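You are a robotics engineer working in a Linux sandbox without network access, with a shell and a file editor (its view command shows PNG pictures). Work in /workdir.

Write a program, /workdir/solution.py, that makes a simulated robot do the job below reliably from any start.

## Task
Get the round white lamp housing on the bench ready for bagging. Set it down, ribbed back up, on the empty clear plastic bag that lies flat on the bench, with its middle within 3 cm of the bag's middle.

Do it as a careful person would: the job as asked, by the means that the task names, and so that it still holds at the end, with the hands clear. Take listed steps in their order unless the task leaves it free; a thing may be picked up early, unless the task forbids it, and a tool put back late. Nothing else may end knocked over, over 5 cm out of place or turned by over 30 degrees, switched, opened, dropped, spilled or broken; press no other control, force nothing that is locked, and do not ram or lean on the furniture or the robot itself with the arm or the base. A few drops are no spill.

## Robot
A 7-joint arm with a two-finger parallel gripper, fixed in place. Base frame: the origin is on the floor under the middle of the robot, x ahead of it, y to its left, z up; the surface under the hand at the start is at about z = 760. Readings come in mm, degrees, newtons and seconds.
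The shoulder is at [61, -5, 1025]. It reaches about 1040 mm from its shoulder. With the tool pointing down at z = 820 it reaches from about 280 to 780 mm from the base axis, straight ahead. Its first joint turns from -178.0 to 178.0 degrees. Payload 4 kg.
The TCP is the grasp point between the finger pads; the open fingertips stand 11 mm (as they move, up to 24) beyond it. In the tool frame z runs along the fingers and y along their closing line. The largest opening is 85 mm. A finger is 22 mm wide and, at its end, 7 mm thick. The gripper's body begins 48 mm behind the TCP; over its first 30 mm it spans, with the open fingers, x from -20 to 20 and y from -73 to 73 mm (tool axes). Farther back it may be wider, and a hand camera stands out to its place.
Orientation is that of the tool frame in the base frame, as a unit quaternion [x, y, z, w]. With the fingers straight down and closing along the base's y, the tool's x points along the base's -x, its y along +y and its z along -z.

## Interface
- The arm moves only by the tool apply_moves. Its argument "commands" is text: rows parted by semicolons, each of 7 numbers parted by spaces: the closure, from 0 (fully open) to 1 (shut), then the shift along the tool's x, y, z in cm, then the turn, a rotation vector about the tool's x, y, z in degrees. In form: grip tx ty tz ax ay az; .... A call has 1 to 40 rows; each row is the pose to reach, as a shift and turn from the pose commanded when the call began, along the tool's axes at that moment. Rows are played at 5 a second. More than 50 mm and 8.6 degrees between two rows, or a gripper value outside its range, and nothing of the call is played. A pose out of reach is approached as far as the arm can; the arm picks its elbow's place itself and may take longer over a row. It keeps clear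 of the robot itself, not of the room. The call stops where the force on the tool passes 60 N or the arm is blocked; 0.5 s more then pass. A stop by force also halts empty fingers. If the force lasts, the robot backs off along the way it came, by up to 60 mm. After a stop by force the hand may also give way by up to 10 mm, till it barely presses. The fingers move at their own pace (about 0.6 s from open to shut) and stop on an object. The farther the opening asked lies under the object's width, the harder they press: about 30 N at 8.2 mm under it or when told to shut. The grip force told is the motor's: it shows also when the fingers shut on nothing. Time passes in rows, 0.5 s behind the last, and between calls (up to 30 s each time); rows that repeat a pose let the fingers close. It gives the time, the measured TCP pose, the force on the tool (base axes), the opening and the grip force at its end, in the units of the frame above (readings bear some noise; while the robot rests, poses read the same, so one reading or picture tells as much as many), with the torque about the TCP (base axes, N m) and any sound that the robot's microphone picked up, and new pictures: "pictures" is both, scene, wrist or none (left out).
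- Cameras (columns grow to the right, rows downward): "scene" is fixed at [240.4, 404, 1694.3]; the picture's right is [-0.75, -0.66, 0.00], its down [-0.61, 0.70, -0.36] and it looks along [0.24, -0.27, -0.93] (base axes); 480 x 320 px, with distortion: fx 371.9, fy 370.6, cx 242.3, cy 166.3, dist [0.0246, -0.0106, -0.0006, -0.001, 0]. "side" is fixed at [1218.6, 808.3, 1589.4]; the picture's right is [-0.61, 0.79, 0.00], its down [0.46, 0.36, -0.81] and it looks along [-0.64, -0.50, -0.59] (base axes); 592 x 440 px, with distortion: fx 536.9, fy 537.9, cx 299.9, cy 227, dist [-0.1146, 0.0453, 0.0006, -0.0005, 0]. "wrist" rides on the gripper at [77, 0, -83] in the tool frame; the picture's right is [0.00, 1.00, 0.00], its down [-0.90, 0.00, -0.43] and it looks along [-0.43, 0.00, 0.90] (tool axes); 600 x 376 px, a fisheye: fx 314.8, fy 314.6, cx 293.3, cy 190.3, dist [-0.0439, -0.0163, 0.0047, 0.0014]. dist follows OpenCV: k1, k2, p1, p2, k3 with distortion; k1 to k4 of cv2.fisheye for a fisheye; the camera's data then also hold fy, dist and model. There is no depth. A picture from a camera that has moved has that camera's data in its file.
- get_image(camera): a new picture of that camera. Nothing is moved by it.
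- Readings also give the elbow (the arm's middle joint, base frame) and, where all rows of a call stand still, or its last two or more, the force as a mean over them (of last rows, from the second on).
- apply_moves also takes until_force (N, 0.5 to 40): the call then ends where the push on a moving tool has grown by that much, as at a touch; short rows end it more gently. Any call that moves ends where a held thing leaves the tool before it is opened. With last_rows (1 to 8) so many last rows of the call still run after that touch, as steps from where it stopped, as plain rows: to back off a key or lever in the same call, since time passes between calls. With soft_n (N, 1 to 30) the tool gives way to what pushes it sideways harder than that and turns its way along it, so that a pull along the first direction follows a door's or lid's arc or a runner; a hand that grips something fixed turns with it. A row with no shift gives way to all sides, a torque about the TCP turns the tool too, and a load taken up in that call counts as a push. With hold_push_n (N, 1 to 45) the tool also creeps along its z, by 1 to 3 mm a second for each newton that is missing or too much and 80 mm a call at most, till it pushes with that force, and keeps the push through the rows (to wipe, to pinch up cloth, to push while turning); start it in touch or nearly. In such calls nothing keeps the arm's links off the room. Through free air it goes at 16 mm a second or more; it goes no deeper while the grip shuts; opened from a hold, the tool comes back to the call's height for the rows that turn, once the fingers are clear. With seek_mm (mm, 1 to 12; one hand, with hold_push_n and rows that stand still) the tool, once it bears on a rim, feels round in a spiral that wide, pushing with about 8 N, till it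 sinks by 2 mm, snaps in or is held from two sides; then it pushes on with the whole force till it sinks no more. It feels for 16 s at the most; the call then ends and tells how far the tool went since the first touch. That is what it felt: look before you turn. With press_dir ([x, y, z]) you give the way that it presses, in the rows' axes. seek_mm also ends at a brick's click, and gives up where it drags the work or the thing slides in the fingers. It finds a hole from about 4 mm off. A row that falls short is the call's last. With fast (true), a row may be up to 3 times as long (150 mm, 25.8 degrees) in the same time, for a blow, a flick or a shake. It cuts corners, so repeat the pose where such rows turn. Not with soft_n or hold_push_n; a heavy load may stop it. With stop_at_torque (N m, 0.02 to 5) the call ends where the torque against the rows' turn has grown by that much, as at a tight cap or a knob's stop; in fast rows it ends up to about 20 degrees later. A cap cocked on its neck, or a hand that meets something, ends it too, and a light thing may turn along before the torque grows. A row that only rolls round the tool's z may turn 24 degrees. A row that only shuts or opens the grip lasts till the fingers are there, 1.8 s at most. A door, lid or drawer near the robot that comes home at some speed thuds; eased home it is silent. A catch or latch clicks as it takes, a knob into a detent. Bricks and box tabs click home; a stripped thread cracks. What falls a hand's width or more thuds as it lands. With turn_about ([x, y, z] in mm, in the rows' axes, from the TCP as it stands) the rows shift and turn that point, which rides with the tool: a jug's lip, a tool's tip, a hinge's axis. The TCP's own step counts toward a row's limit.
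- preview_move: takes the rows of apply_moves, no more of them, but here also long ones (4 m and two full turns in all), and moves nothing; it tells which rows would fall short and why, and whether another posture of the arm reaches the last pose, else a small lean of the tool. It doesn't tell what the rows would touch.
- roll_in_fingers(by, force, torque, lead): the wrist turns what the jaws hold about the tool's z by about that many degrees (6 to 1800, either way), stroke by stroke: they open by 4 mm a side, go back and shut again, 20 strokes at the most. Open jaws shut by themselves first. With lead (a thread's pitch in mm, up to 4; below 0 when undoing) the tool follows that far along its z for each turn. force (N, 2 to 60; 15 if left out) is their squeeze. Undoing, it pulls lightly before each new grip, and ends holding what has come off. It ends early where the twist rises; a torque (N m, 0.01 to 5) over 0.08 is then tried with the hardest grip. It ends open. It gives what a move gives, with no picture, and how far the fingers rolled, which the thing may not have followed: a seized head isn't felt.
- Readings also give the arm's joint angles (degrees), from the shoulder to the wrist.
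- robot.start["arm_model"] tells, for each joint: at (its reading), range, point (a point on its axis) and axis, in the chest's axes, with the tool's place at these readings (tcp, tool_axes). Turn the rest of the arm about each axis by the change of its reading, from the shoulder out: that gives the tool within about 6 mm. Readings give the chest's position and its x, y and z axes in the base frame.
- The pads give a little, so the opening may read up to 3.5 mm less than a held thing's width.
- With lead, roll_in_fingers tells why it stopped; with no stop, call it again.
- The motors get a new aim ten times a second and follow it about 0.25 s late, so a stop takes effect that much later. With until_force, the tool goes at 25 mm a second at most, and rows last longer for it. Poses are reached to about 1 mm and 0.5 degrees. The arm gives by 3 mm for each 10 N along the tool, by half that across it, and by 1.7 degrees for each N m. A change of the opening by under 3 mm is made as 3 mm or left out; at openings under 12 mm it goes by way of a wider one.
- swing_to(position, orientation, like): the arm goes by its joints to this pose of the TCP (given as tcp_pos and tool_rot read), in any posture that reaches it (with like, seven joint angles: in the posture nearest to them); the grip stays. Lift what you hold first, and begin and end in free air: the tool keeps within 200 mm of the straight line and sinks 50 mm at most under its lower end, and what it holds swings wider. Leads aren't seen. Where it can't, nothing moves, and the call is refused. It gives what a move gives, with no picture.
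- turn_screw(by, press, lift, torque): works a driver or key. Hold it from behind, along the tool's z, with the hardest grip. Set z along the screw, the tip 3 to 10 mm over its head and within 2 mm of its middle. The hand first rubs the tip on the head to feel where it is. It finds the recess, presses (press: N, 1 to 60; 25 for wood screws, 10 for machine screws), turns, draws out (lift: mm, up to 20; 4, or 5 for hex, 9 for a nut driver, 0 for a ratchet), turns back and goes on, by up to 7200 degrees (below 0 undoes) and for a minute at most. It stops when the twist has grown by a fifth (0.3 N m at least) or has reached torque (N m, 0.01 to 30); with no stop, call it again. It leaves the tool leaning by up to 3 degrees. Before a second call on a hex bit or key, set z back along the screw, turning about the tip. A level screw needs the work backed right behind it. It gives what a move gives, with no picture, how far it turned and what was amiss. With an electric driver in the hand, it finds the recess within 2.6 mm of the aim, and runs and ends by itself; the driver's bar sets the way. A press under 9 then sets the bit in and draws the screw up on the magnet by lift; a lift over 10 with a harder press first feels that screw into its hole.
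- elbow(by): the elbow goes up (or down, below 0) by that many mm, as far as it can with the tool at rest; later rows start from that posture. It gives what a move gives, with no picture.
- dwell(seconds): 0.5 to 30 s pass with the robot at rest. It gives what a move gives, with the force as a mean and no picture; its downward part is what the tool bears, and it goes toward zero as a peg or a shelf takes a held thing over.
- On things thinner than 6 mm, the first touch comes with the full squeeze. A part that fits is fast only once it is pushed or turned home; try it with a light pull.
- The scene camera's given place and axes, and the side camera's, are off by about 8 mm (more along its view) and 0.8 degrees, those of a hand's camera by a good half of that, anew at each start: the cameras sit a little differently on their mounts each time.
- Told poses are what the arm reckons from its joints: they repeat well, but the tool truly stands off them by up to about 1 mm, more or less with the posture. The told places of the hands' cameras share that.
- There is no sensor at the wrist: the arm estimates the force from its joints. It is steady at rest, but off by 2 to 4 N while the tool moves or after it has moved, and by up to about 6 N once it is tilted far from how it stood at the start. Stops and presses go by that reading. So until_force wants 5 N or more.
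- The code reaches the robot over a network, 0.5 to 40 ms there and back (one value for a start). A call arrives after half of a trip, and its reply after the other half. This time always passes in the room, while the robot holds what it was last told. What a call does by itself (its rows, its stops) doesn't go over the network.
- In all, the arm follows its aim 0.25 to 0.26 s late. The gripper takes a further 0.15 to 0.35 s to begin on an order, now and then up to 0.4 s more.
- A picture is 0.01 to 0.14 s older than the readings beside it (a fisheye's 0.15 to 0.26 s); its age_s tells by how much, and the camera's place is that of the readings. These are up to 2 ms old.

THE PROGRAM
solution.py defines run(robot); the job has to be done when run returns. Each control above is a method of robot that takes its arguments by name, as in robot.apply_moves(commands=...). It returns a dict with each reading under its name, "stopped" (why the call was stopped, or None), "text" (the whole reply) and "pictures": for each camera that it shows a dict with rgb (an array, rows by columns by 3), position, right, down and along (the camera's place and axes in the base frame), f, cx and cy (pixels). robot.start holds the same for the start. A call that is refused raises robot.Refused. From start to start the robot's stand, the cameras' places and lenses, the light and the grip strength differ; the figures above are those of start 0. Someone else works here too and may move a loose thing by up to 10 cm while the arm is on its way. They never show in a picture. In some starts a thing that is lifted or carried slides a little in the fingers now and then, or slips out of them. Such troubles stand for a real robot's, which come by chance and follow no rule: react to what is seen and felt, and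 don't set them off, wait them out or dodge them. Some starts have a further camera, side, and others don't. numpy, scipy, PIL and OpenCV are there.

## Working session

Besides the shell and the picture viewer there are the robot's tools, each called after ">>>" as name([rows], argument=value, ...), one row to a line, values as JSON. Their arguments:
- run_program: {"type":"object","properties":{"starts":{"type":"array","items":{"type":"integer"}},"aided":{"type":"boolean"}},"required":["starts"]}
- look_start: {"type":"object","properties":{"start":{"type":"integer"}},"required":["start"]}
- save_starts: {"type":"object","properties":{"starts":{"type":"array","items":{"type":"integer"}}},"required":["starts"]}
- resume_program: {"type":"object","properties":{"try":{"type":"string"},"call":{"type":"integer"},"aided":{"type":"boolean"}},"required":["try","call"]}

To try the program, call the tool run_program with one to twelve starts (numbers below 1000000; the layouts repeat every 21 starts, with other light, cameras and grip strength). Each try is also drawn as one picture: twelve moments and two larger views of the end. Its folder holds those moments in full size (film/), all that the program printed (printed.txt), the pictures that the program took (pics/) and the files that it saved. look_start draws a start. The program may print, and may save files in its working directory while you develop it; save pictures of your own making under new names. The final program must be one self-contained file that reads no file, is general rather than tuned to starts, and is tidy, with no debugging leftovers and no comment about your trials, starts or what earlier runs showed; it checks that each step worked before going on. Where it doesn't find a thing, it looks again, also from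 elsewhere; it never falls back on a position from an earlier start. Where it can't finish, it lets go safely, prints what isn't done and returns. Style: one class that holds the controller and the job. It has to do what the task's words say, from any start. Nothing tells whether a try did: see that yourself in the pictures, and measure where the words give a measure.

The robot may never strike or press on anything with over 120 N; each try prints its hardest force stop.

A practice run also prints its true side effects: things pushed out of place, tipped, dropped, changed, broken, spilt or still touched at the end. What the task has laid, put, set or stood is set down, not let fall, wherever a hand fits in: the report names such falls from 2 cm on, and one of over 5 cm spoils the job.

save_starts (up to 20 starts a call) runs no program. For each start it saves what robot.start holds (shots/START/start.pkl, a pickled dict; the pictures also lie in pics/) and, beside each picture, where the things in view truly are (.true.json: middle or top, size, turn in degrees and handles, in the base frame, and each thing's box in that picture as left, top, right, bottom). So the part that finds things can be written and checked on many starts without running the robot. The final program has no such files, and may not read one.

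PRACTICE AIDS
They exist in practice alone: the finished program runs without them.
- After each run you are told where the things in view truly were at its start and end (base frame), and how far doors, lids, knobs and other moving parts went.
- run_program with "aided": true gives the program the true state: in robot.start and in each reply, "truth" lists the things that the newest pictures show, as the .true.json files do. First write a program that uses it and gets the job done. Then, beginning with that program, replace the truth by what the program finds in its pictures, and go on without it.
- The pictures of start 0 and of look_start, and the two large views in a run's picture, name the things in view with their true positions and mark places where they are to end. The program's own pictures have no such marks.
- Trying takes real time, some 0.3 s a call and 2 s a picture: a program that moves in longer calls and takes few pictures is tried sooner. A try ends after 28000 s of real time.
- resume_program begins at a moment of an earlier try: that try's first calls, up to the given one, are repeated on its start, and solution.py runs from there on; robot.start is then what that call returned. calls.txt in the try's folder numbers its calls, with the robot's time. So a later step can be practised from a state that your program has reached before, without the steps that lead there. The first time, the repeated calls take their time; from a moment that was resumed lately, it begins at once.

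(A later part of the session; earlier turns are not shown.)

View /workdir/pics/m_scene.png

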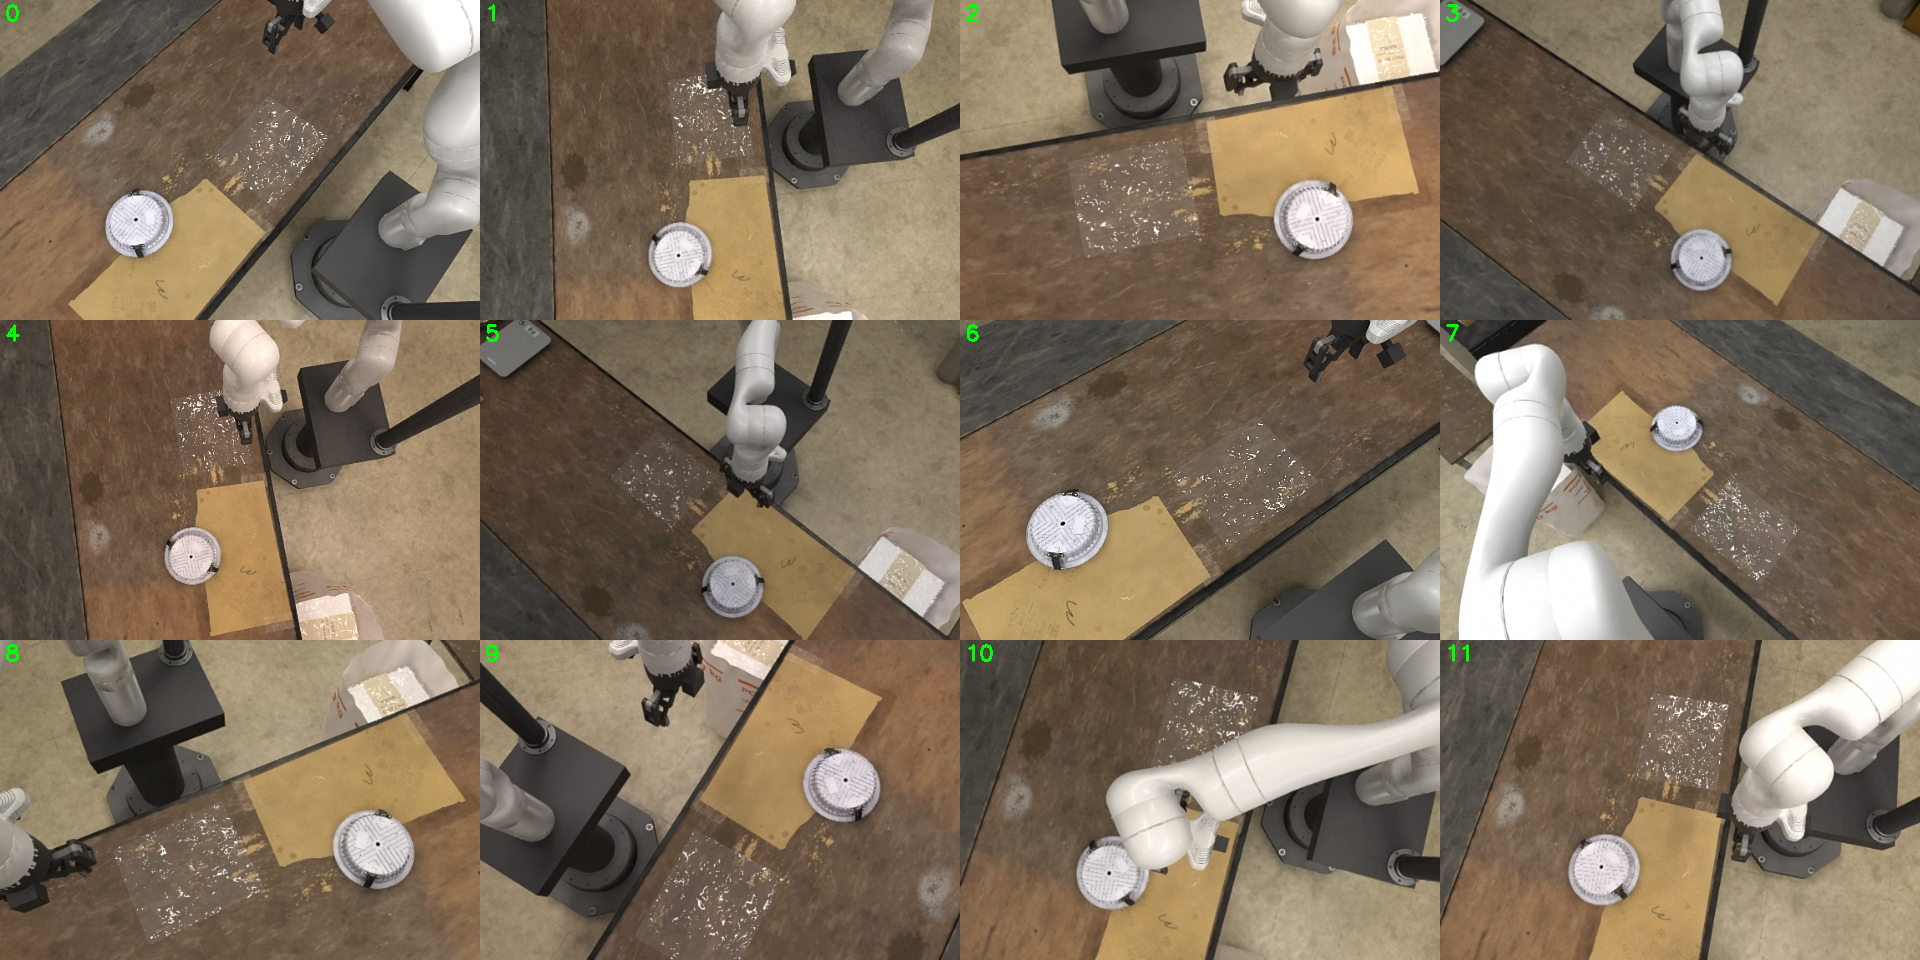

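View /workdir/pics/m_wrist.png

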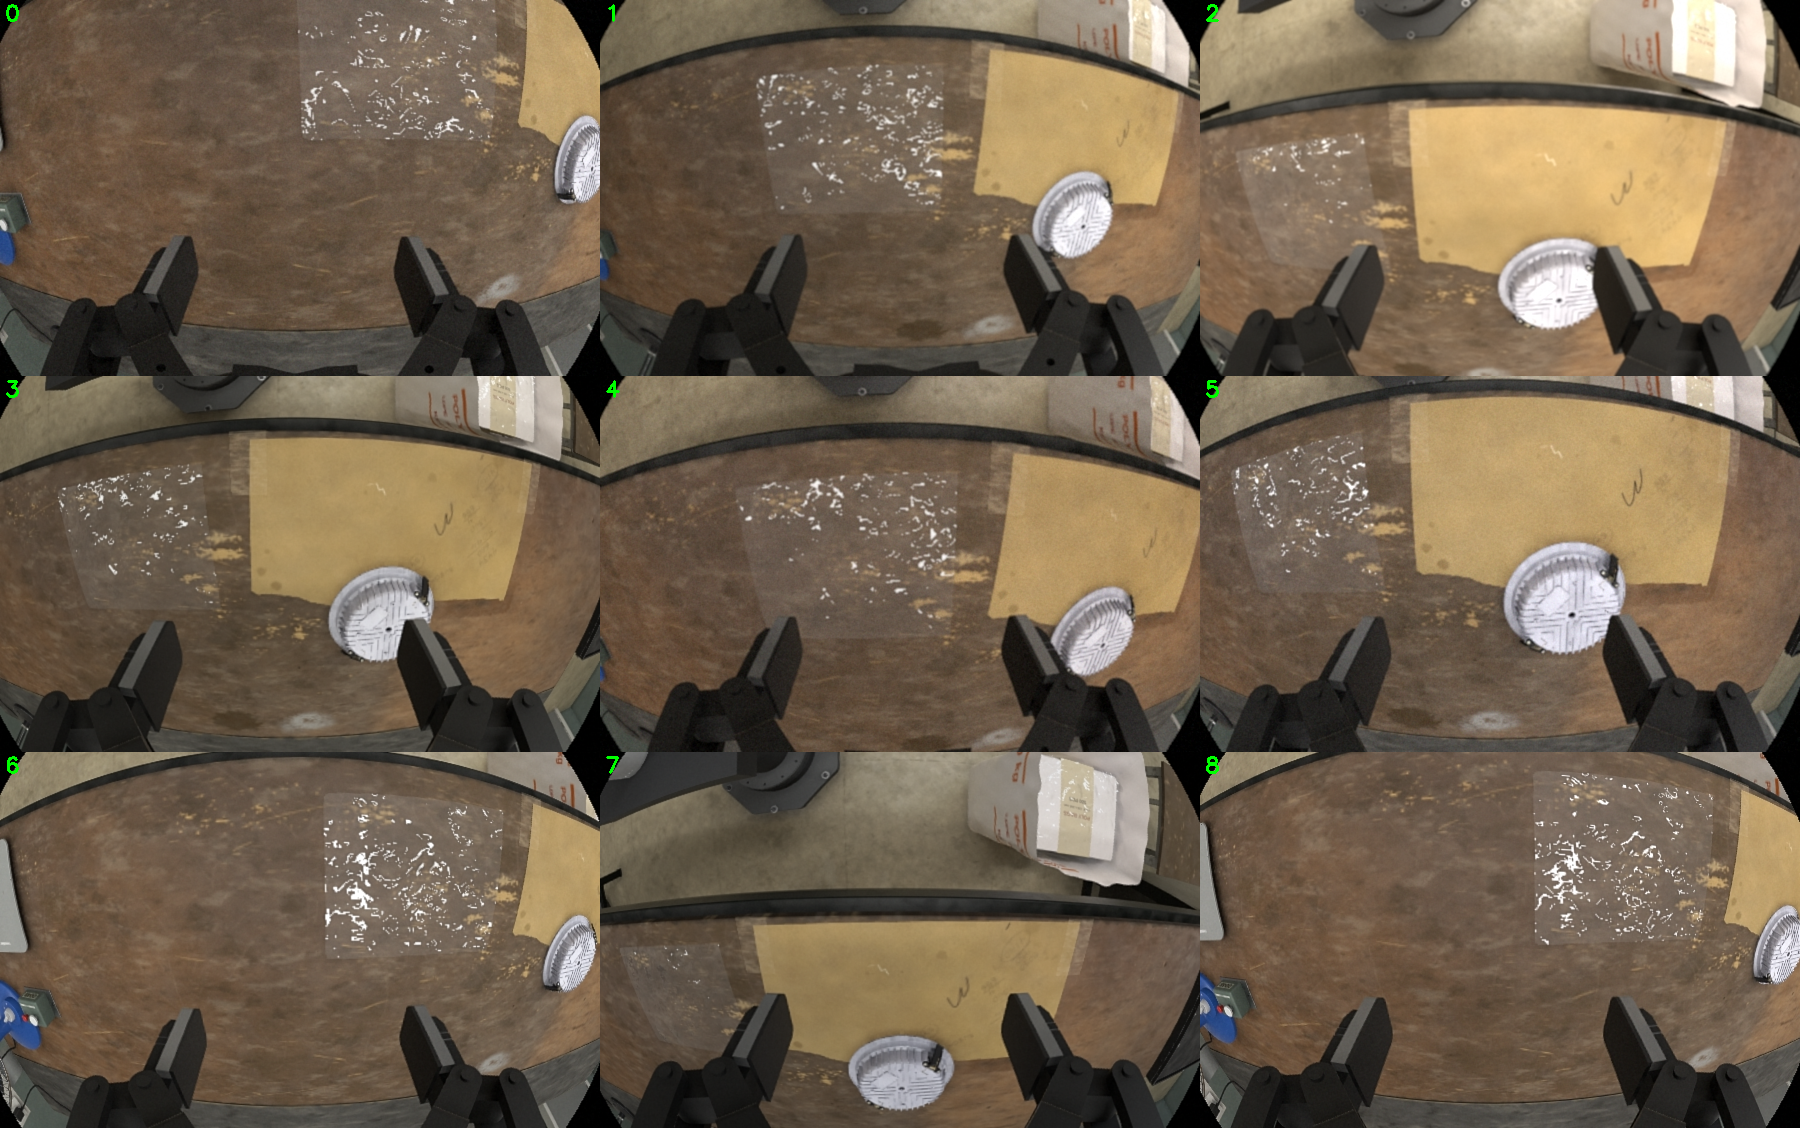

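View /workdir/pics/m_side.png

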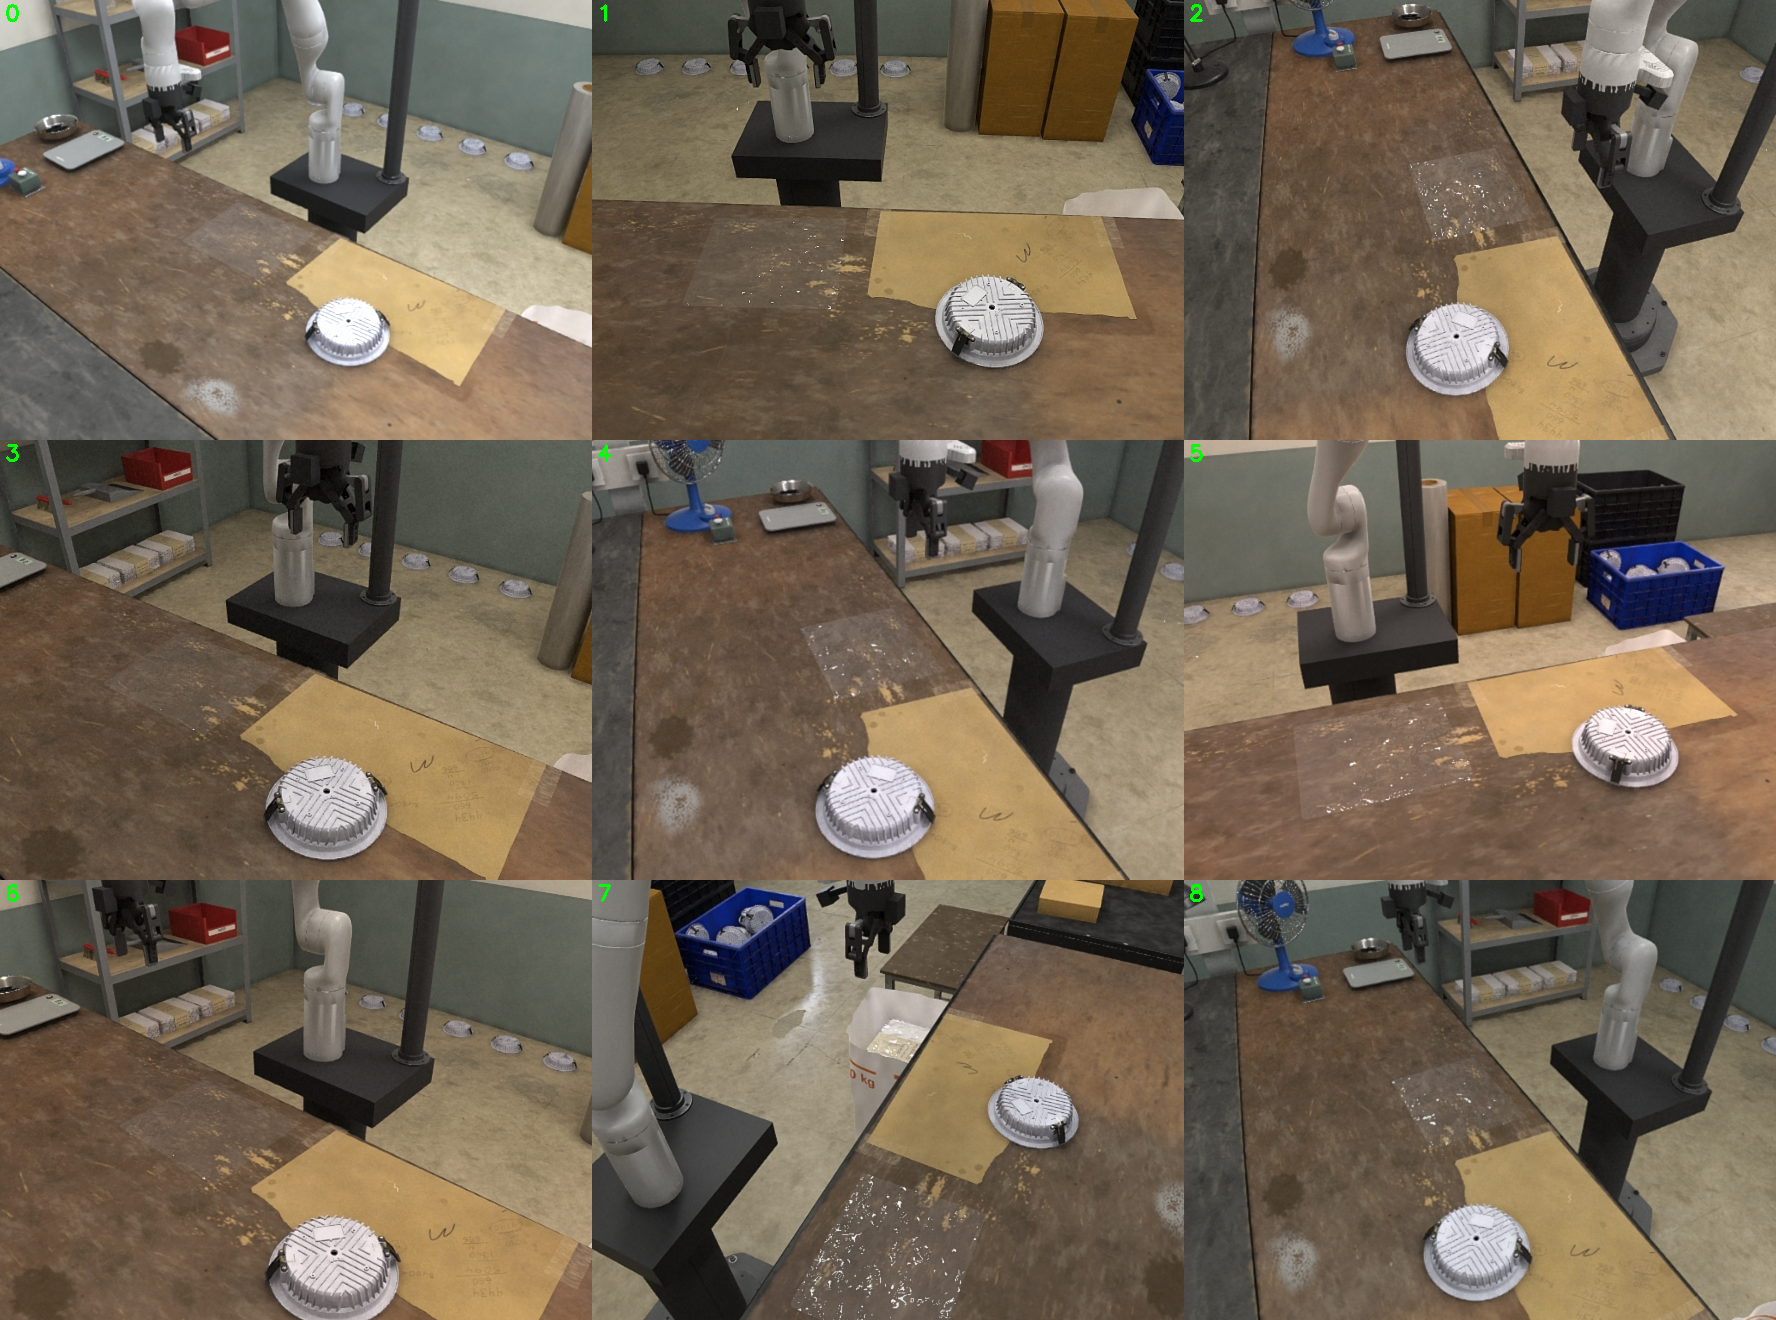

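```bash
cd /workdir; cat > base.py <<'E'
import numpy as np, cv2, pickle
from scipy.spatial.transform import Rotation as Rot

def frame(z, y):
    z=np.array(z,float); z/=np.linalg.norm(z)
    y=np.array(y,float); y-=z*(y@z); y/=np.linalg.norm(y)
    return np.column_stack([np.cross(y,z),y,z])
def down(yaw):
    a=np.radians(yaw)
    return frame([0,0,-1],[-np.sin(a),np.cos(a),0])
def u(a):
    a=np.radians(a); return np.array([np.cos(a),np.sin(a),0.])
Z=np.array([0,0,1.])
class C:
    def __init__(s,robot,grip=0.):
        s.r=robot; s.last=robot.start; s.grip=grip; s.n=0
    @property
    def p(s): return np.array(s.last['tcp_pos'],float)
    @property
    def R(s): return Rot.from_quat(s.last['tool_rot']).as_matrix()
    def log(s,tag):
        l=s.last
        print(tag,'t',l['clock'],'p',l['tcp_pos'],'F',l['force'],'T',l['wrist_torque'],'w',l['gripper_width'],l['finger_force'],'J',l['joint angles'],'stop',l['stopped'], [x for x in l['text'].split('\n') if 'sound' in x or 'hear' in x])
    def go(s,p=None,R=None,grip=None,mm=45,deg=8,hold=0,tag='go',**kw):
        if p is None: p=s.p
        if R is None: R=s.R
        if grip is not None: s.grip=grip
        while True:
            d=s.R.T@(np.array(p)-s.p); rv=Rot.from_matrix(s.R.T@R).as_rotvec(degrees=True)
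            n=int(max(1,np.ceil(np.linalg.norm(d)/mm),np.ceil(np.linalg.norm(rv)/deg)))
            m=min(n,40-hold)
            rows=[(i+1)/n for i in range(m)]+[m/n]*hold
            cmd=';'.join('%.4f %.3f %.3f %.3f %.3f %.3f %.3f'%(s.grip,*(d*t/10),*(rv*t)) for t in rows)
            k=dict(kw); 
            if m<n: k.pop('pictures',None)
            s.last=s.r.apply_moves(commands=cmd,**k)
            s.log(tag)
            if m==n or s.last['stopped']: return s.last
    def swing(s,p,R,**kw):
        s.last=s.r.swing_to(position=[float(x) for x in p],orientation=[float(x) for x in Rot.from_matrix(R).as_quat()],**kw); s.log('swing')
    def pic(s,cam='wrist',name=None):
        r=s.r.get_image(camera=cam)
        pc=r['pictures'][cam]
        s.n+=1
        pickle.dump(dict(pic=pc,truth=r.get('truth'),p=s.p,R=s.R),open(f'{name or s.n}_{cam}.pkl','wb'))
        return r
    def truth(s,r,name):
        t=r['truth']
        if isinstance(t,dict): t=t.get('things',t)
        return [x for x in t if x['name']==name]
E
cat > exp.py <<'E'
def run(robot):
    c=C(robot)
    print(robot.start['truth'])
    h=np.array([568,422,781.])
    c.go([500,300,1030],down(0))
    c.go([h[0],h[1],960],down(0)); c.pic()
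    c.go([h[0]+20,h[1],860],down(0)); c.pic()
    c.go([h[0]+20,h[1],860],down(-40)); c.pic()
    # towards the near clip
    k=h+u(140)*75
    c.go([k[0],k[1],860],down(-40)); c.pic()
    c.go([k[0],k[1],830],down(-40)); c.pic()
    k=h+u(140)*130
    c.go([k[0],k[1],830],down(-40)); c.pic()
    c.go([k[0],k[1],790],down(-40)); c.pic()
    c.go([k[0],k[1],870],down(-40))
    k=h+u(140)*75+u(230)*90
    c.go([k[0],k[1],870],down(50))
    c.go([k[0],k[1],790],down(50)); c.pic()
    c.go([k[0],k[1],880],down(50))
    k=h+u(230)*125
    c.go([k[0],k[1],880],frame(u(50)-Z*1.0,u(140)))
    c.go([k[0],k[1],790],frame(u(50)-Z*1.0,u(140))); r=c.pic()
    print(r['truth']); print(r['text'])
    c.go([k[0],k[1],900])
E
cat base.py exp.py > solution.py
```

```text
(no output)
```

>>> run_program(starts=[0], aided=true)

```text
start 0: the program ran to its end; ended at 20 s after 24 calls; force stops 0; side effects: none; picture: runs/003_start0/film.png
truly, at the start (base frame, mm): downlight housing middle [568.0, 422.0, 781.0], turned 140.0 degrees; polybag middle [450.0, 44.0, 760.0]
truly, at the end (base frame, mm): downlight housing middle [568.0, 422.0, 781.0], turned 140.0 degrees; polybag middle [450.0, 44.0, 760.0]; spring clip middle [508.0, 473.0, 785.0], turned to -0.0 degrees (shut 0.0, open 145.0); spring clip middle [629.0, 371.0, 783.0], turned to -0.0 degrees (shut 0.0, open 145.0)
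truly, parts that move: spring clip turns from 0 (shut) to 145 (open) degrees: -0 at the start, -0 to -0 on the way, -0 at the end; spring clip turns from 0 (shut) to 145 (open) degrees: -0 at the start, -0 to -0 on the way, -0 at the end
] T [-0.34, 0.14, 0.22] w 85.2 0.1 J [65.4, 68.9, 111.2, 63.2, -79.4, 117.3, -175.7] stop None []
go t 7.3 p [520.2, 334.3, 1000.5] F [0.1, 1.6, -0.7] T [-0.35, 0.21, 0.19] w 85.2 0.0 J [65.4, 69.0, 111.2, 63.4, -79.4, 117.2, -175.6] stop None []
go t 8.0 p [519.1, 335.2, 997.0] F [-0.5, -0.7, -2.9] T [0.01, 0.04, 0.11] w 85.2 0.0 J [65.8, 69.9, 112.4, 64.6, -80.6, 117.4, -175.5] stop None []
go t 8.8 p [517.6, 335.1, 995.0] F [-0.2, -0.1, -1.9] T [-0.13, 0.07, 0.21] w 85.2 0.1 J [66.1, 70.1, 112.4, 65.2, -80.5, 117.2, -175.2] stop None []
go t 9.5 p [516.9, 335.7, 993.0] F [-0.7, 1.0, -2.5] T [-0.34, 0.06, 0.22] w 85.2 0.2 J [66.3, 70.2, 112.3, 65.5, -80.5, 117.1, -175.2] stop None []
go t 10.3 p [516.1, 336.6, 992.1] F [-2.0, 0.4, -2.0] T [-0.23, -0.15, 0.19] w 85.2 0.0 J [66.5, 70.3, 112.3, 65.6, -80.5, 117.0, -175.7] stop None []
go t 12.2 p [453.5, 401.1, 869.5] F [-1.4, 1.2, -2.4] T [-0.3, -0.22, 0.02] w 85.2 0.1 J [80.5, 70.8, 91.4, 78.3, -71.5, 94.7, -131.0] stop None []
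go t 13.1 p [452.7, 401.7, 790.2] F [-1.6, 1.4, -2.8] T [-0.29, -0.18, 0.14] w 85.2 0.0 J [80.6, 77.8, 87.9, 81.8, -77.5, 89.7, -129.1] stop None []
go t 14.8 p [451.5, 401.4, 879.3] F [-1.8, 1.2, -2.0] T [-0.34, -0.17, 0.09] w 85.2 0.0 J [80.4, 70.5, 92.4, 77.4, -71.3, 96.5, -131.5] stop None []
go t 16.5 p [487.6, 326.3, 880.3] F [-1.0, 1.9, -1.7] T [-0.12, -0.12, -0.29] w 85.2 0.2 J [79.5, 65.8, 88.8, 129.7, -116.5, 83.8, -73.5] stop None []
go t 18.4 p [488.5, 326.6, 790.3] F [1.0, -0.2, -3.8] T [0.41, -0.15, 0.06] w 85.2 0.2 J [76.0, 77.3, 77.3, 130.9, -132.1, 86.5, -68.3] stop None []
[{'name': 'downlight housing', 'centre': [568.0, 422.0, 781.0], 'size': [172.0, 172.0, 40.0], 'yaw': 140.0, 'tilt': 1, 'foot_top_z': [760.0, 803.0]}, {'name': 'polybag', 'centre': [450.0, 44.0, 760.0], 'corners': [[564.0, -86.0, 760.0], [555.0, 174.0, 760.0], [336.0, 166.0, 760.0], [345.0, -94.0, 760.0]], 'top_z': 761.0}, {'name': 'spring clip', 'centre': [629.0, 371.0, 783.0], 'handles': [[632.0, 368.0, 777.0]], 'moves': 'turns', 'axis': [-0.64, -0.77, 0.01], 'pivot': [620.0, 378.0, 797.0], 'now': -0.0, 'shut_open': [0.0, 145.0]}, {'name': 'spring clip', 'centre': [508.0, 473.0, 785.0], 'handles': [[504.0, 476.0, 778.0]], 'moves': 'turns', 'axis': [0.64, 0.77, -0.01], 'pivot': [517.0, 465.0, 798.0], 'now': -0.0, 'shut_open': [0.0, 145.0]}]
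taken
go t 20.3 p [487.6, 325.9, 899.2] F [-0.4, 1.7, -3.2] T [-0.05, -0.18, -0.34] w 85.2 0.1 J [80.5, 63.4, 91.1, 128.9, -113.2, 83.0, -75.1] stop None []
```

```bash
cd /workdir; ls -R runs/003_start0 | head -60; cut -c1-200 runs/003_start0/printed.txt | head -20; cat runs/003_start0/calls.txt | cut -c1-150 | head -30
```

```text
runs/003_start0:
1_wrist.pkl
2_wrist.pkl
3_wrist.pkl
4_wrist.pkl
5_wrist.pkl
6_wrist.pkl
7_wrist.pkl
8_wrist.pkl
9_wrist.pkl
calls.txt
film
film.png
pics
printed.txt
solution.py

runs/003_start0/film:
00_0s.png
01_0s.png
02_5s.png
03_5s.png
04_5s.png
05_10s.png
06_10s.png
07_16s.png
08_16s.png
09_16s.png
10_20s.png
11_20s.png

runs/003_start0/pics:
000_scene.json
000_scene.png
000_side.json
000_side.png
000_wrist.json
000_wrist.png
004_wrist.json
004_wrist.png
006_wrist.json
006_wrist.png
008_wrist.json
008_wrist.png
010_wrist.json
010_wrist.png
012_wrist.json
012_wrist.png
014_wrist.json
014_wrist.png
016_wrist.json
016_wrist.png
021_wrist.json
021_wrist.png
026_wrist.json
026_wrist.png
[{'name': 'downlight housing', 'centre': [568.0, 422.0, 781.0], 'size': [172.0, 172.0, 40.0], 'yaw': 140.0, 'tilt': 1, 'foot_top_z': [760.0, 803.0]}, {'name': 'polybag', 'centre': [450.0, 44.0, 760.0]
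go t 3.2 p [501.5, 298.7, 1030.1] F [-1.8, 0.5, -1.3] T [-0.25, -0.14, -0.03] w 85.2 0.1 J [68.7, 54.9, 93.7, 67.8, -58.0, 105.4, -175.3] stop None []
go t 5.1 p [516.7, 330.4, 1011.8] F [-0.4, 1.2, -3.5] T [-0.18, -0.01, 0.05] w 85.2 0.1 J [65.3, 67.3, 110.2, 62.3, -77.4, 117.5, -175.8] stop None []
go t 5.8 p [519.1, 333.5, 1003.6] F [-0.4, 0.1, -1.5] T [-0.17, 0.14, 0.28] w 85.2 0.1 J [65.4, 68.7, 111.4, 63.2, -79.3, 117.5, -175.1] stop None []
go t 6.6 p [520.0, 334.4, 1001.5] F [-0.3, 1.7, -0.5] T [-0.34, 0.14, 0.22] w 85.2 0.1 J [65.4, 68.9, 111.2, 63.2, -79.4, 117.3, -175.7] stop None []
go t 7.3 p [520.2, 334.3, 1000.5] F [0.1, 1.6, -0.7] T [-0.35, 0.21, 0.19] w 85.2 0.0 J [65.4, 69.0, 111.2, 63.4, -79.4, 117.2, -175.6] stop None []
go t 8.0 p [519.1, 335.2, 997.0] F [-0.5, -0.7, -2.9] T [0.01, 0.04, 0.11] w 85.2 0.0 J [65.8, 69.9, 112.4, 64.6, -80.6, 117.4, -175.5] stop None []
go t 8.8 p [517.6, 335.1, 995.0] F [-0.2, -0.1, -1.9] T [-0.13, 0.07, 0.21] w 85.2 0.1 J [66.1, 70.1, 112.4, 65.2, -80.5, 117.2, -175.2] stop None []
go t 9.5 p [516.9, 335.7, 993.0] F [-0.7, 1.0, -2.5] T [-0.34, 0.06, 0.22] w 85.2 0.2 J [66.3, 70.2, 112.3, 65.5, -80.5, 117.1, -175.2] stop None []
go t 10.3 p [516.1, 336.6, 992.1] F [-2.0, 0.4, -2.0] T [-0.23, -0.15, 0.19] w 85.2 0.0 J [66.5, 70.3, 112.3, 65.6, -80.5, 117.0, -175.7] stop None []
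go t 12.2 p [453.5, 401.1, 869.5] F [-1.4, 1.2, -2.4] T [-0.3, -0.22, 0.02] w 85.2 0.1 J [80.5, 70.8, 91.4, 78.3, -71.5, 94.7, -131.0] stop None []
go t 13.1 p [452.7, 401.7, 790.2] F [-1.6, 1.4, -2.8] T [-0.29, -0.18, 0.14] w 85.2 0.0 J [80.6, 77.8, 87.9, 81.8, -77.5, 89.7, -129.1] stop None []
go t 14.8 p [451.5, 401.4, 879.3] F [-1.8, 1.2, -2.0] T [-0.34, -0.17, 0.09] w 85.2 0.0 J [80.4, 70.5, 92.4, 77.4, -71.3, 96.5, -131.5] stop None []
go t 16.5 p [487.6, 326.3, 880.3] F [-1.0, 1.9, -1.7] T [-0.12, -0.12, -0.29] w 85.2 0.2 J [79.5, 65.8, 88.8, 129.7, -116.5, 83.8, -73.5] stop None []
go t 18.4 p [488.5, 326.6, 790.3] F [1.0, -0.2, -3.8] T [0.41, -0.15, 0.06] w 85.2 0.2 J [76.0, 77.3, 77.3, 130.9, -132.1, 86.5, -68.3] stop None []
[{'name': 'downlight housing', 'centre': [568.0, 422.0, 781.0], 'size': [172.0, 172.0, 40.0], 'yaw': 140.0, 'tilt': 1, 'foot_top_z': [760.0, 803.0]}, {'name': 'polybag', 'centre': [450.0, 44.0, 760.0]
taken
go t 20.3 p [487.6, 325.9, 899.2] F [-0.4, 1.7, -3.2] T [-0.05, -0.18, -0.34] w 85.2 0.1 J [80.5, 63.4, 91.1, 128.9, -113.2, 83.0, -75.1] stop None []
1 3.2 s apply_moves
2 5.1 s apply_moves
3 5.1 s get_image
4 5.8 s apply_moves
5 5.8 s get_image
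6 6.6 s apply_moves
7 6.6 s get_image
8 7.3 s apply_moves
9 7.3 s get_image
10 8.0 s apply_moves
11 8.1 s get_image
12 8.8 s apply_moves
13 8.8 s get_image
14 9.5 s apply_moves
15 9.5 s get_image
16 10.3 s apply_moves
17 12.2 s apply_moves
18 13.1 s apply_moves
19 13.1 s get_image
20 14.8 s apply_moves
21 16.5 s apply_moves
22 18.4 s apply_moves
23 18.4 s get_image
24 20.3 s apply_moves
```

View /workdir/runs/003_start0/film.png

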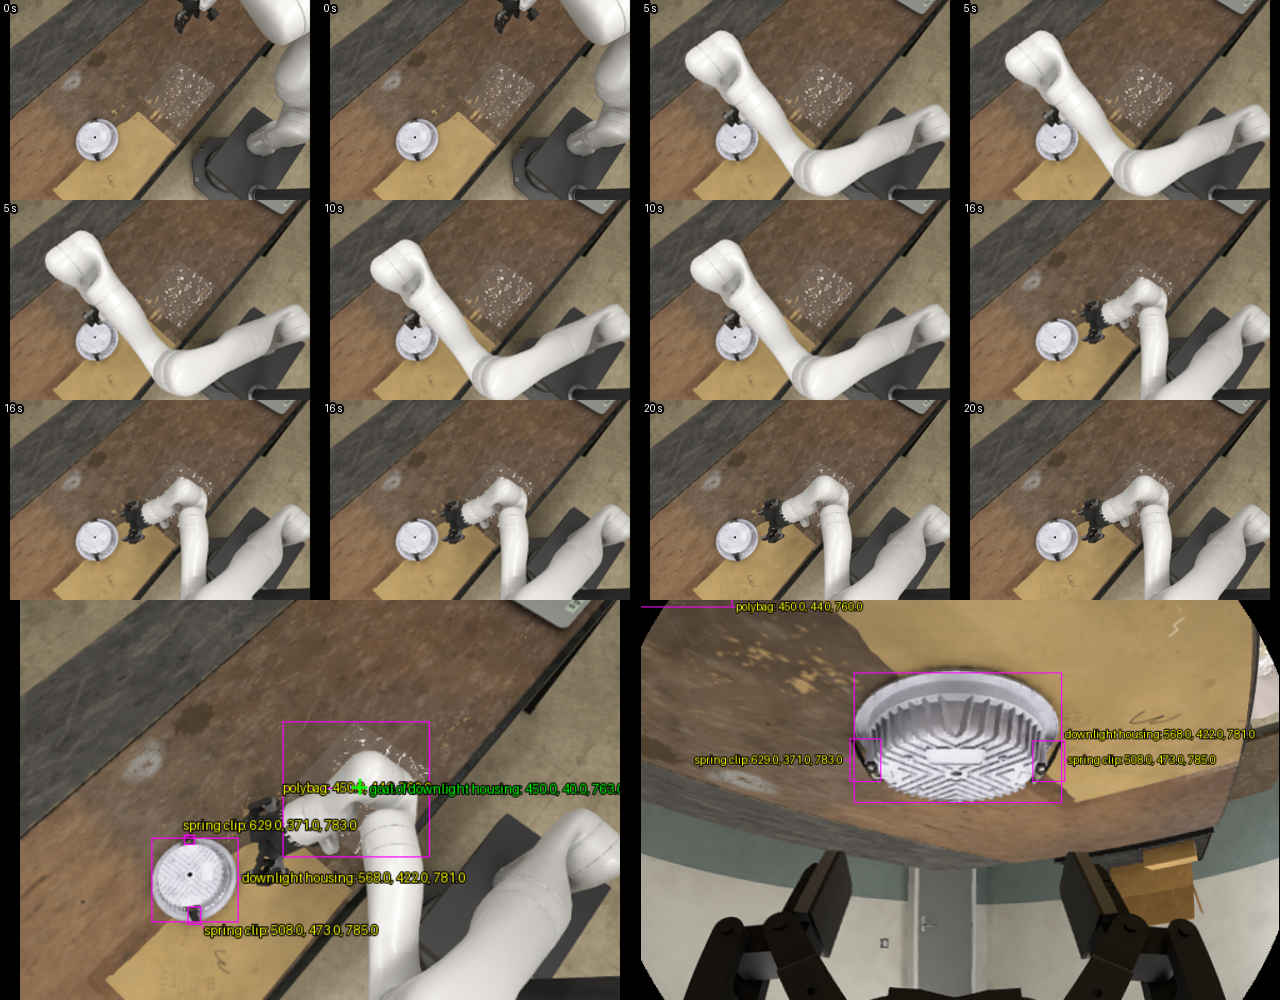

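```bash
cd /workdir; python3 -c "
import cv2,numpy as np
a=cv2.imread('runs/003_start0/pics/021_wrist.png');b=cv2.imread('runs/003_start0/pics/026_wrist.png')
print(a.shape)
cv2.imwrite('pics/a.png',np.vstack([cv2.resize(a,None,fx=2,fy=2,interpolation=cv2.INTER_CUBIC),cv2.resize(b[30:230,150:450],None,fx=4,fy=4,interpolation=cv2.INTER_CUBIC)]))
"
```

```text
(376, 600, 3)
```

View /workdir/pics/a.png

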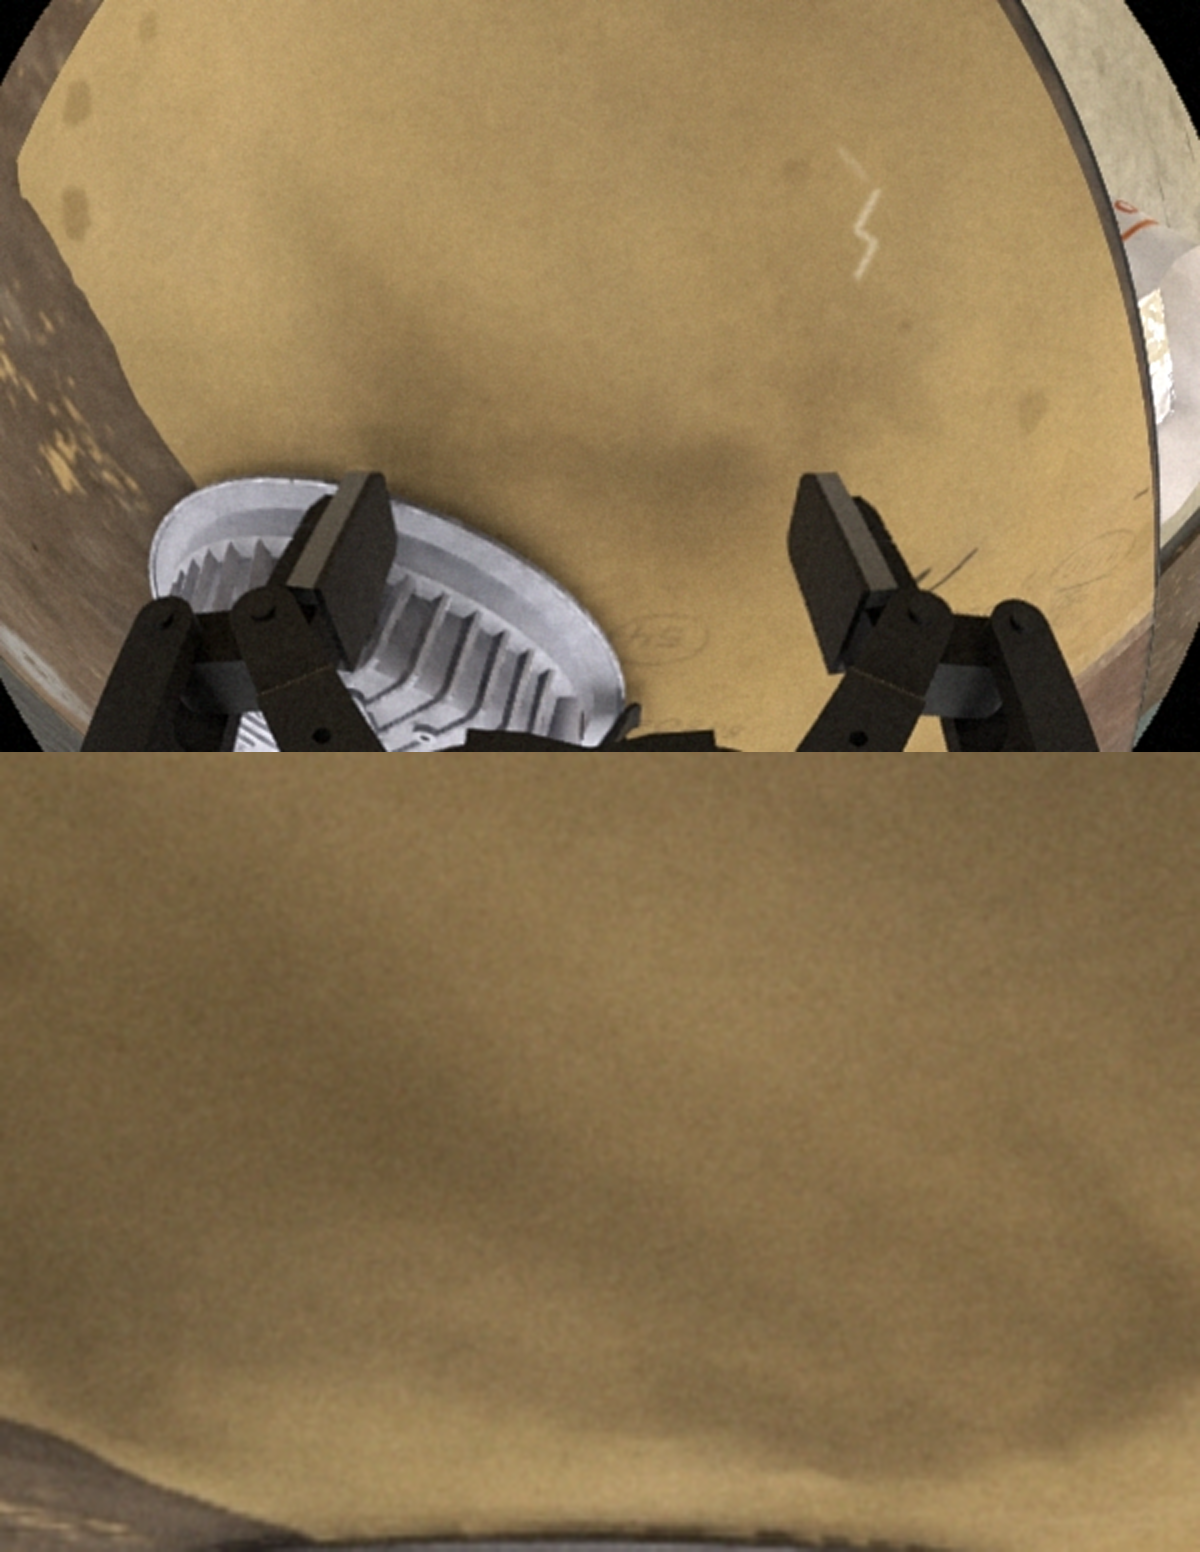

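```bash
cd /workdir; cat >> base.py <<'E'

class Arm:
    def __init__(s,start):
        m=start['arm_model']
        A=np.array(start['chest axes'],float).T; o=np.array(start['chest position'],float)
        s.at=np.array(m['at']); s.lim=np.array(m['range'])
        s.pt=np.array(m['point'])@A.T+o; s.ax=np.array(m['axis'])@A.T
        s.ax/=np.linalg.norm(s.ax,axis=1)[:,None]
        s.tcp=A@np.array(m['tcp'])+o; s.R=A@np.array(m['tool_axes']).T
    def fk(s,q):
        Rs=Rot.from_rotvec(s.ax*np.radians(q-s.at)[:,None]).as_matrix()
        R=np.eye(3); t=np.zeros(3); P=[];Ax=[]
        for Ri,p,a in zip(Rs,s.pt,s.ax):
            P.append(R@p+t); Ax.append(R@a)
            t=t+R@(p-Ri@p); R=R@Ri
        return R@s.tcp+t,R@s.R,np.array(P),np.array(Ax)
    def ik(s,p,R,q,ref=None,it=60):
        q=np.array(q,float)
        mid=s.lim.mean(1); half=(s.lim[:,1]-s.lim[:,0])/2
        for i in range(it):
            pp,RR,P,Ax=s.fk(q)
            e=np.r_[(p-pp)/300,Rot.from_matrix(R@RR.T).as_rotvec()]
            J=np.vstack([np.cross(Ax,pp-P).T/300,Ax.T])
            Ji=J.T@np.linalg.inv(J@J.T+1e-3*np.eye(6))
            dq=Ji@e
            if i<it-10:
                x=(q-mid)/half
                g=-0.3*x**5
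                g[2]-=0.15*np.radians(q[2])
                dq+=(np.eye(7)-Ji@J)@g
            dq*=min(1,0.4/max(1e-9,np.abs(dq).max()))
            q=np.clip(q+np.degrees(dq),s.lim[:,0]+2,s.lim[:,1]-2)
        return q,np.linalg.norm(e[:3])*300+np.degrees(np.linalg.norm(e[3:]))
    def best(s,p,R):
        p=np.array(p,float); out=[]
        az=np.degrees(np.arctan2(p[1],p[0]-60))
        for j7 in (-120,0,120):
            for j6 in (70,-50):
                q,e=s.ik(p,R,[az,40,0,70,0,j6,j7])
                if e<2:
                    x=(q-s.lim.mean(1))/((s.lim[:,1]-s.lim[:,0])/2)
                    out.append(((x**6).sum()+(q[2]/90)**2,q))
        return min(out,key=lambda a:a[0])[1] if out else None
def goto(c,p,R):
    if not hasattr(c,'arm'): c.arm=Arm(c.r.start)
    q=c.arm.best(p,R); print('best',None if q is None else q.round())
    c.swing(p,R,like=[float(x) for x in q])
E
cat > t.py <<'E'
from base import *
np.set_printoptions(suppress=True,precision=1)
d=pickle.load(open('shots/0/start.pkl','rb'))
a=Arm(d)
print(a.fk(np.array([80.6, 77.8, 87.9, 81.8, -77.5, 89.7, -129.1]))[:3])
print(a.fk(np.zeros(7))[:3])
for p in ([568,422,860],[618,422,800],[618,422,900],[679,371,800],[618,422,1000],[450,44,800]):
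    for yaw in (0,90,180,270):
        print(p,yaw,a.best(p,down(yaw)))
E
python3 t.py
```

```text
(array([453. , 400.8, 790.2]), array([[-0.6, -0.8, -0. ],
       [-0.8,  0.6, -0. ],
       [ 0. , -0. , -1. ]]), array([[  59.9,   -0.1,  896.4],
       [  65.2,   -1. , 1024.8],
       [ 105. ,  200.8, 1069.3],
       [ 138.7,  405.1, 1107.5],
       [ 347. ,  403. , 1100.2],
       [ 453. ,  401.3, 1099.7],
       [ 453. ,  401.2,  932.2]]))
(array([  59.8,    1.4, 2069.4]), array([[-1., -0.,  0.],
       [ 0., -1.,  0.],
       [ 0.,  0.,  1.]]), array([[  59.9,   -0.1,  896.4],
       [  59.9,   -5.5, 1024.8],
       [  59.9,  -11.8, 1235.1],
       [  60. ,   -5.5, 1445.5],
       [  60. ,    0.9, 1653.9],
       [  59.9,    1. , 1759.9],
       [  59.9,    1.3, 1927.4]]))
[568, 422, 860] 0 [ 35.5  58.6 -12.   46.3  10.5  75.9 135.6]
[568, 422, 860] 90 [  42.6   57.8    8.6   47.    -7.5   75.6 -126.1]
[568, 422, 860] 180 [ 39.7  57.8   0.2  46.8  -0.2  75.4 -39.5]
[568, 422, 860] 270 [39.7 57.9  0.3 46.7 -0.2 75.4 50.5]
[618, 422, 800] 0 [ 34.4  69.5 -10.6  33.   10.1  78.  139.7]
[618, 422, 800] 90 [  38.7   68.8    6.7   33.6   -6.4   77.8 -124.9]
[618, 422, 800] 180 [ 37.1  68.9   0.5  33.4  -0.4  77.7 -36.8]
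[618, 422, 800] 270 [37.1 68.9  0.5 33.4 -0.5 77.7 53.2]
[618, 422, 900] 0 [ 36.1  66.8  -6.1  20.2   5.6  93.2 141.8]
[618, 422, 900] 90 [  37.8   66.4    4.9   20.6   -4.5   93.1 -126.1]
[618, 422, 900] 180 [ 37.3  66.4   1.6  20.6  -1.5  93.  -36.7]
[618, 422, 900] 270 [37.1 66.5  0.9 20.4 -0.8 93.1 53.2]
[679, 371, 800] 0 [ 30.   76.1  -6.7  17.2   6.5  86.8 148. ]
[679, 371, 800] 90 [  31.4   75.7    4.3   17.6   -4.1   86.7 -120.1]
[679, 371, 800] 180 [ 31.1  75.7   2.1  17.6  -2.   86.6 -30.5]
[679, 371, 800] 270 [31.  75.8  1.2 17.5 -1.2 86.7 59.4]
[618, 422, 1000] 0 None
[618, 422, 1000] 90 None
[618, 422, 1000] 180 None
[618, 422, 1000] 270 None
[450, 44, 800] 0 [-17.4  38.3 -34.1 114.7  35.   37.4 140.4]
[450, 44, 800] 90 [ 10.3  32.9   5.6 115.9  -5.8  31.5 -90.7]
[450, 44, 800] 180 [  6.2  32.9  -0.1 115.7   0.1  31.4  -6.4]
[450, 44, 800] 270 [  3.2  33.1  -4.2 115.5   4.4  31.5  79.5]
```

```bash
cd /workdir; cat > exp.py <<'E'
def run(robot):
    c=C(robot)
    h=np.array([568,422,781.])
    def at(k,z): return [k[0],k[1],z]
    goto(c,at(h+u(50)*60,900),down(50)); c.pic()
    c.go(at(h+u(50)*60,830),down(50)); c.pic()
    c.go(at(h+u(50)*60,900),down(50))
    goto(c,at(h+u(140)*100,900),down(140))
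    c.go(at(h+u(140)*110,822),down(140)); c.pic()
    c.go(at(h+u(140)*110,900),down(140))
    # side views: camera above, hand leaning
    R=frame(u(-40)-Z*0.8,-u(50))
    goto(c,at(h+u(140)*130,900),R)
    c.go(at(h+u(140)*115,800),R); c.pic()
    c.go(at(h+u(140)*130,900),R)
    R=frame(u(50)-Z*0.8,-u(140))
    goto(c,at(h+u(230)*130,900),R)
    c.go(at(h+u(230)*115,800),R); c.pic()
    c.go(at(h+u(230)*60+u(140)*100,860),R); 
    c.go(at(h+u(230)*40+u(140)*140,790),R); c.pic()
    c.go(at(h+u(230)*130,900),R)
    R=frame(u(50)-Z*0.5,u(140))
    goto(c,at(h+u(230)*130,900),R)
    c.go(at(h+u(230)*115,860),R); c.pic()
E
cat base.py exp.py > solution.py
```

```text
(no output)
```

>>> run_program(starts=[0], aided=true)

```text
start 0: the program crashed; ended at 0 s after 0 calls; force stops 0; side effects: none; picture: runs/004_start0/film.png
truly, at the start (base frame, mm): downlight housing middle [568.0, 422.0, 781.0], turned 140.0 degrees; polybag middle [450.0, 44.0, 760.0]
truly, at the end (base frame, mm): downlight housing middle [568.0, 422.0, 781.0], turned 140.0 degrees; polybag middle [450.0, 44.0, 760.0]
best None
Traceback (most recent call last):
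  File "solution.py", line 102, in run
    goto(c,at(h+u(50)*60,900),down(50)); c.pic()
    ~~~~^^^^^^^^^^^^^^^^^^^^^^^^^^^^^^^
  File "solution.py", line 97, in goto
    c.swing(p,R,like=[float(x) for x in q])
                                        ^
TypeError: 'NoneType' object is not iterable
```

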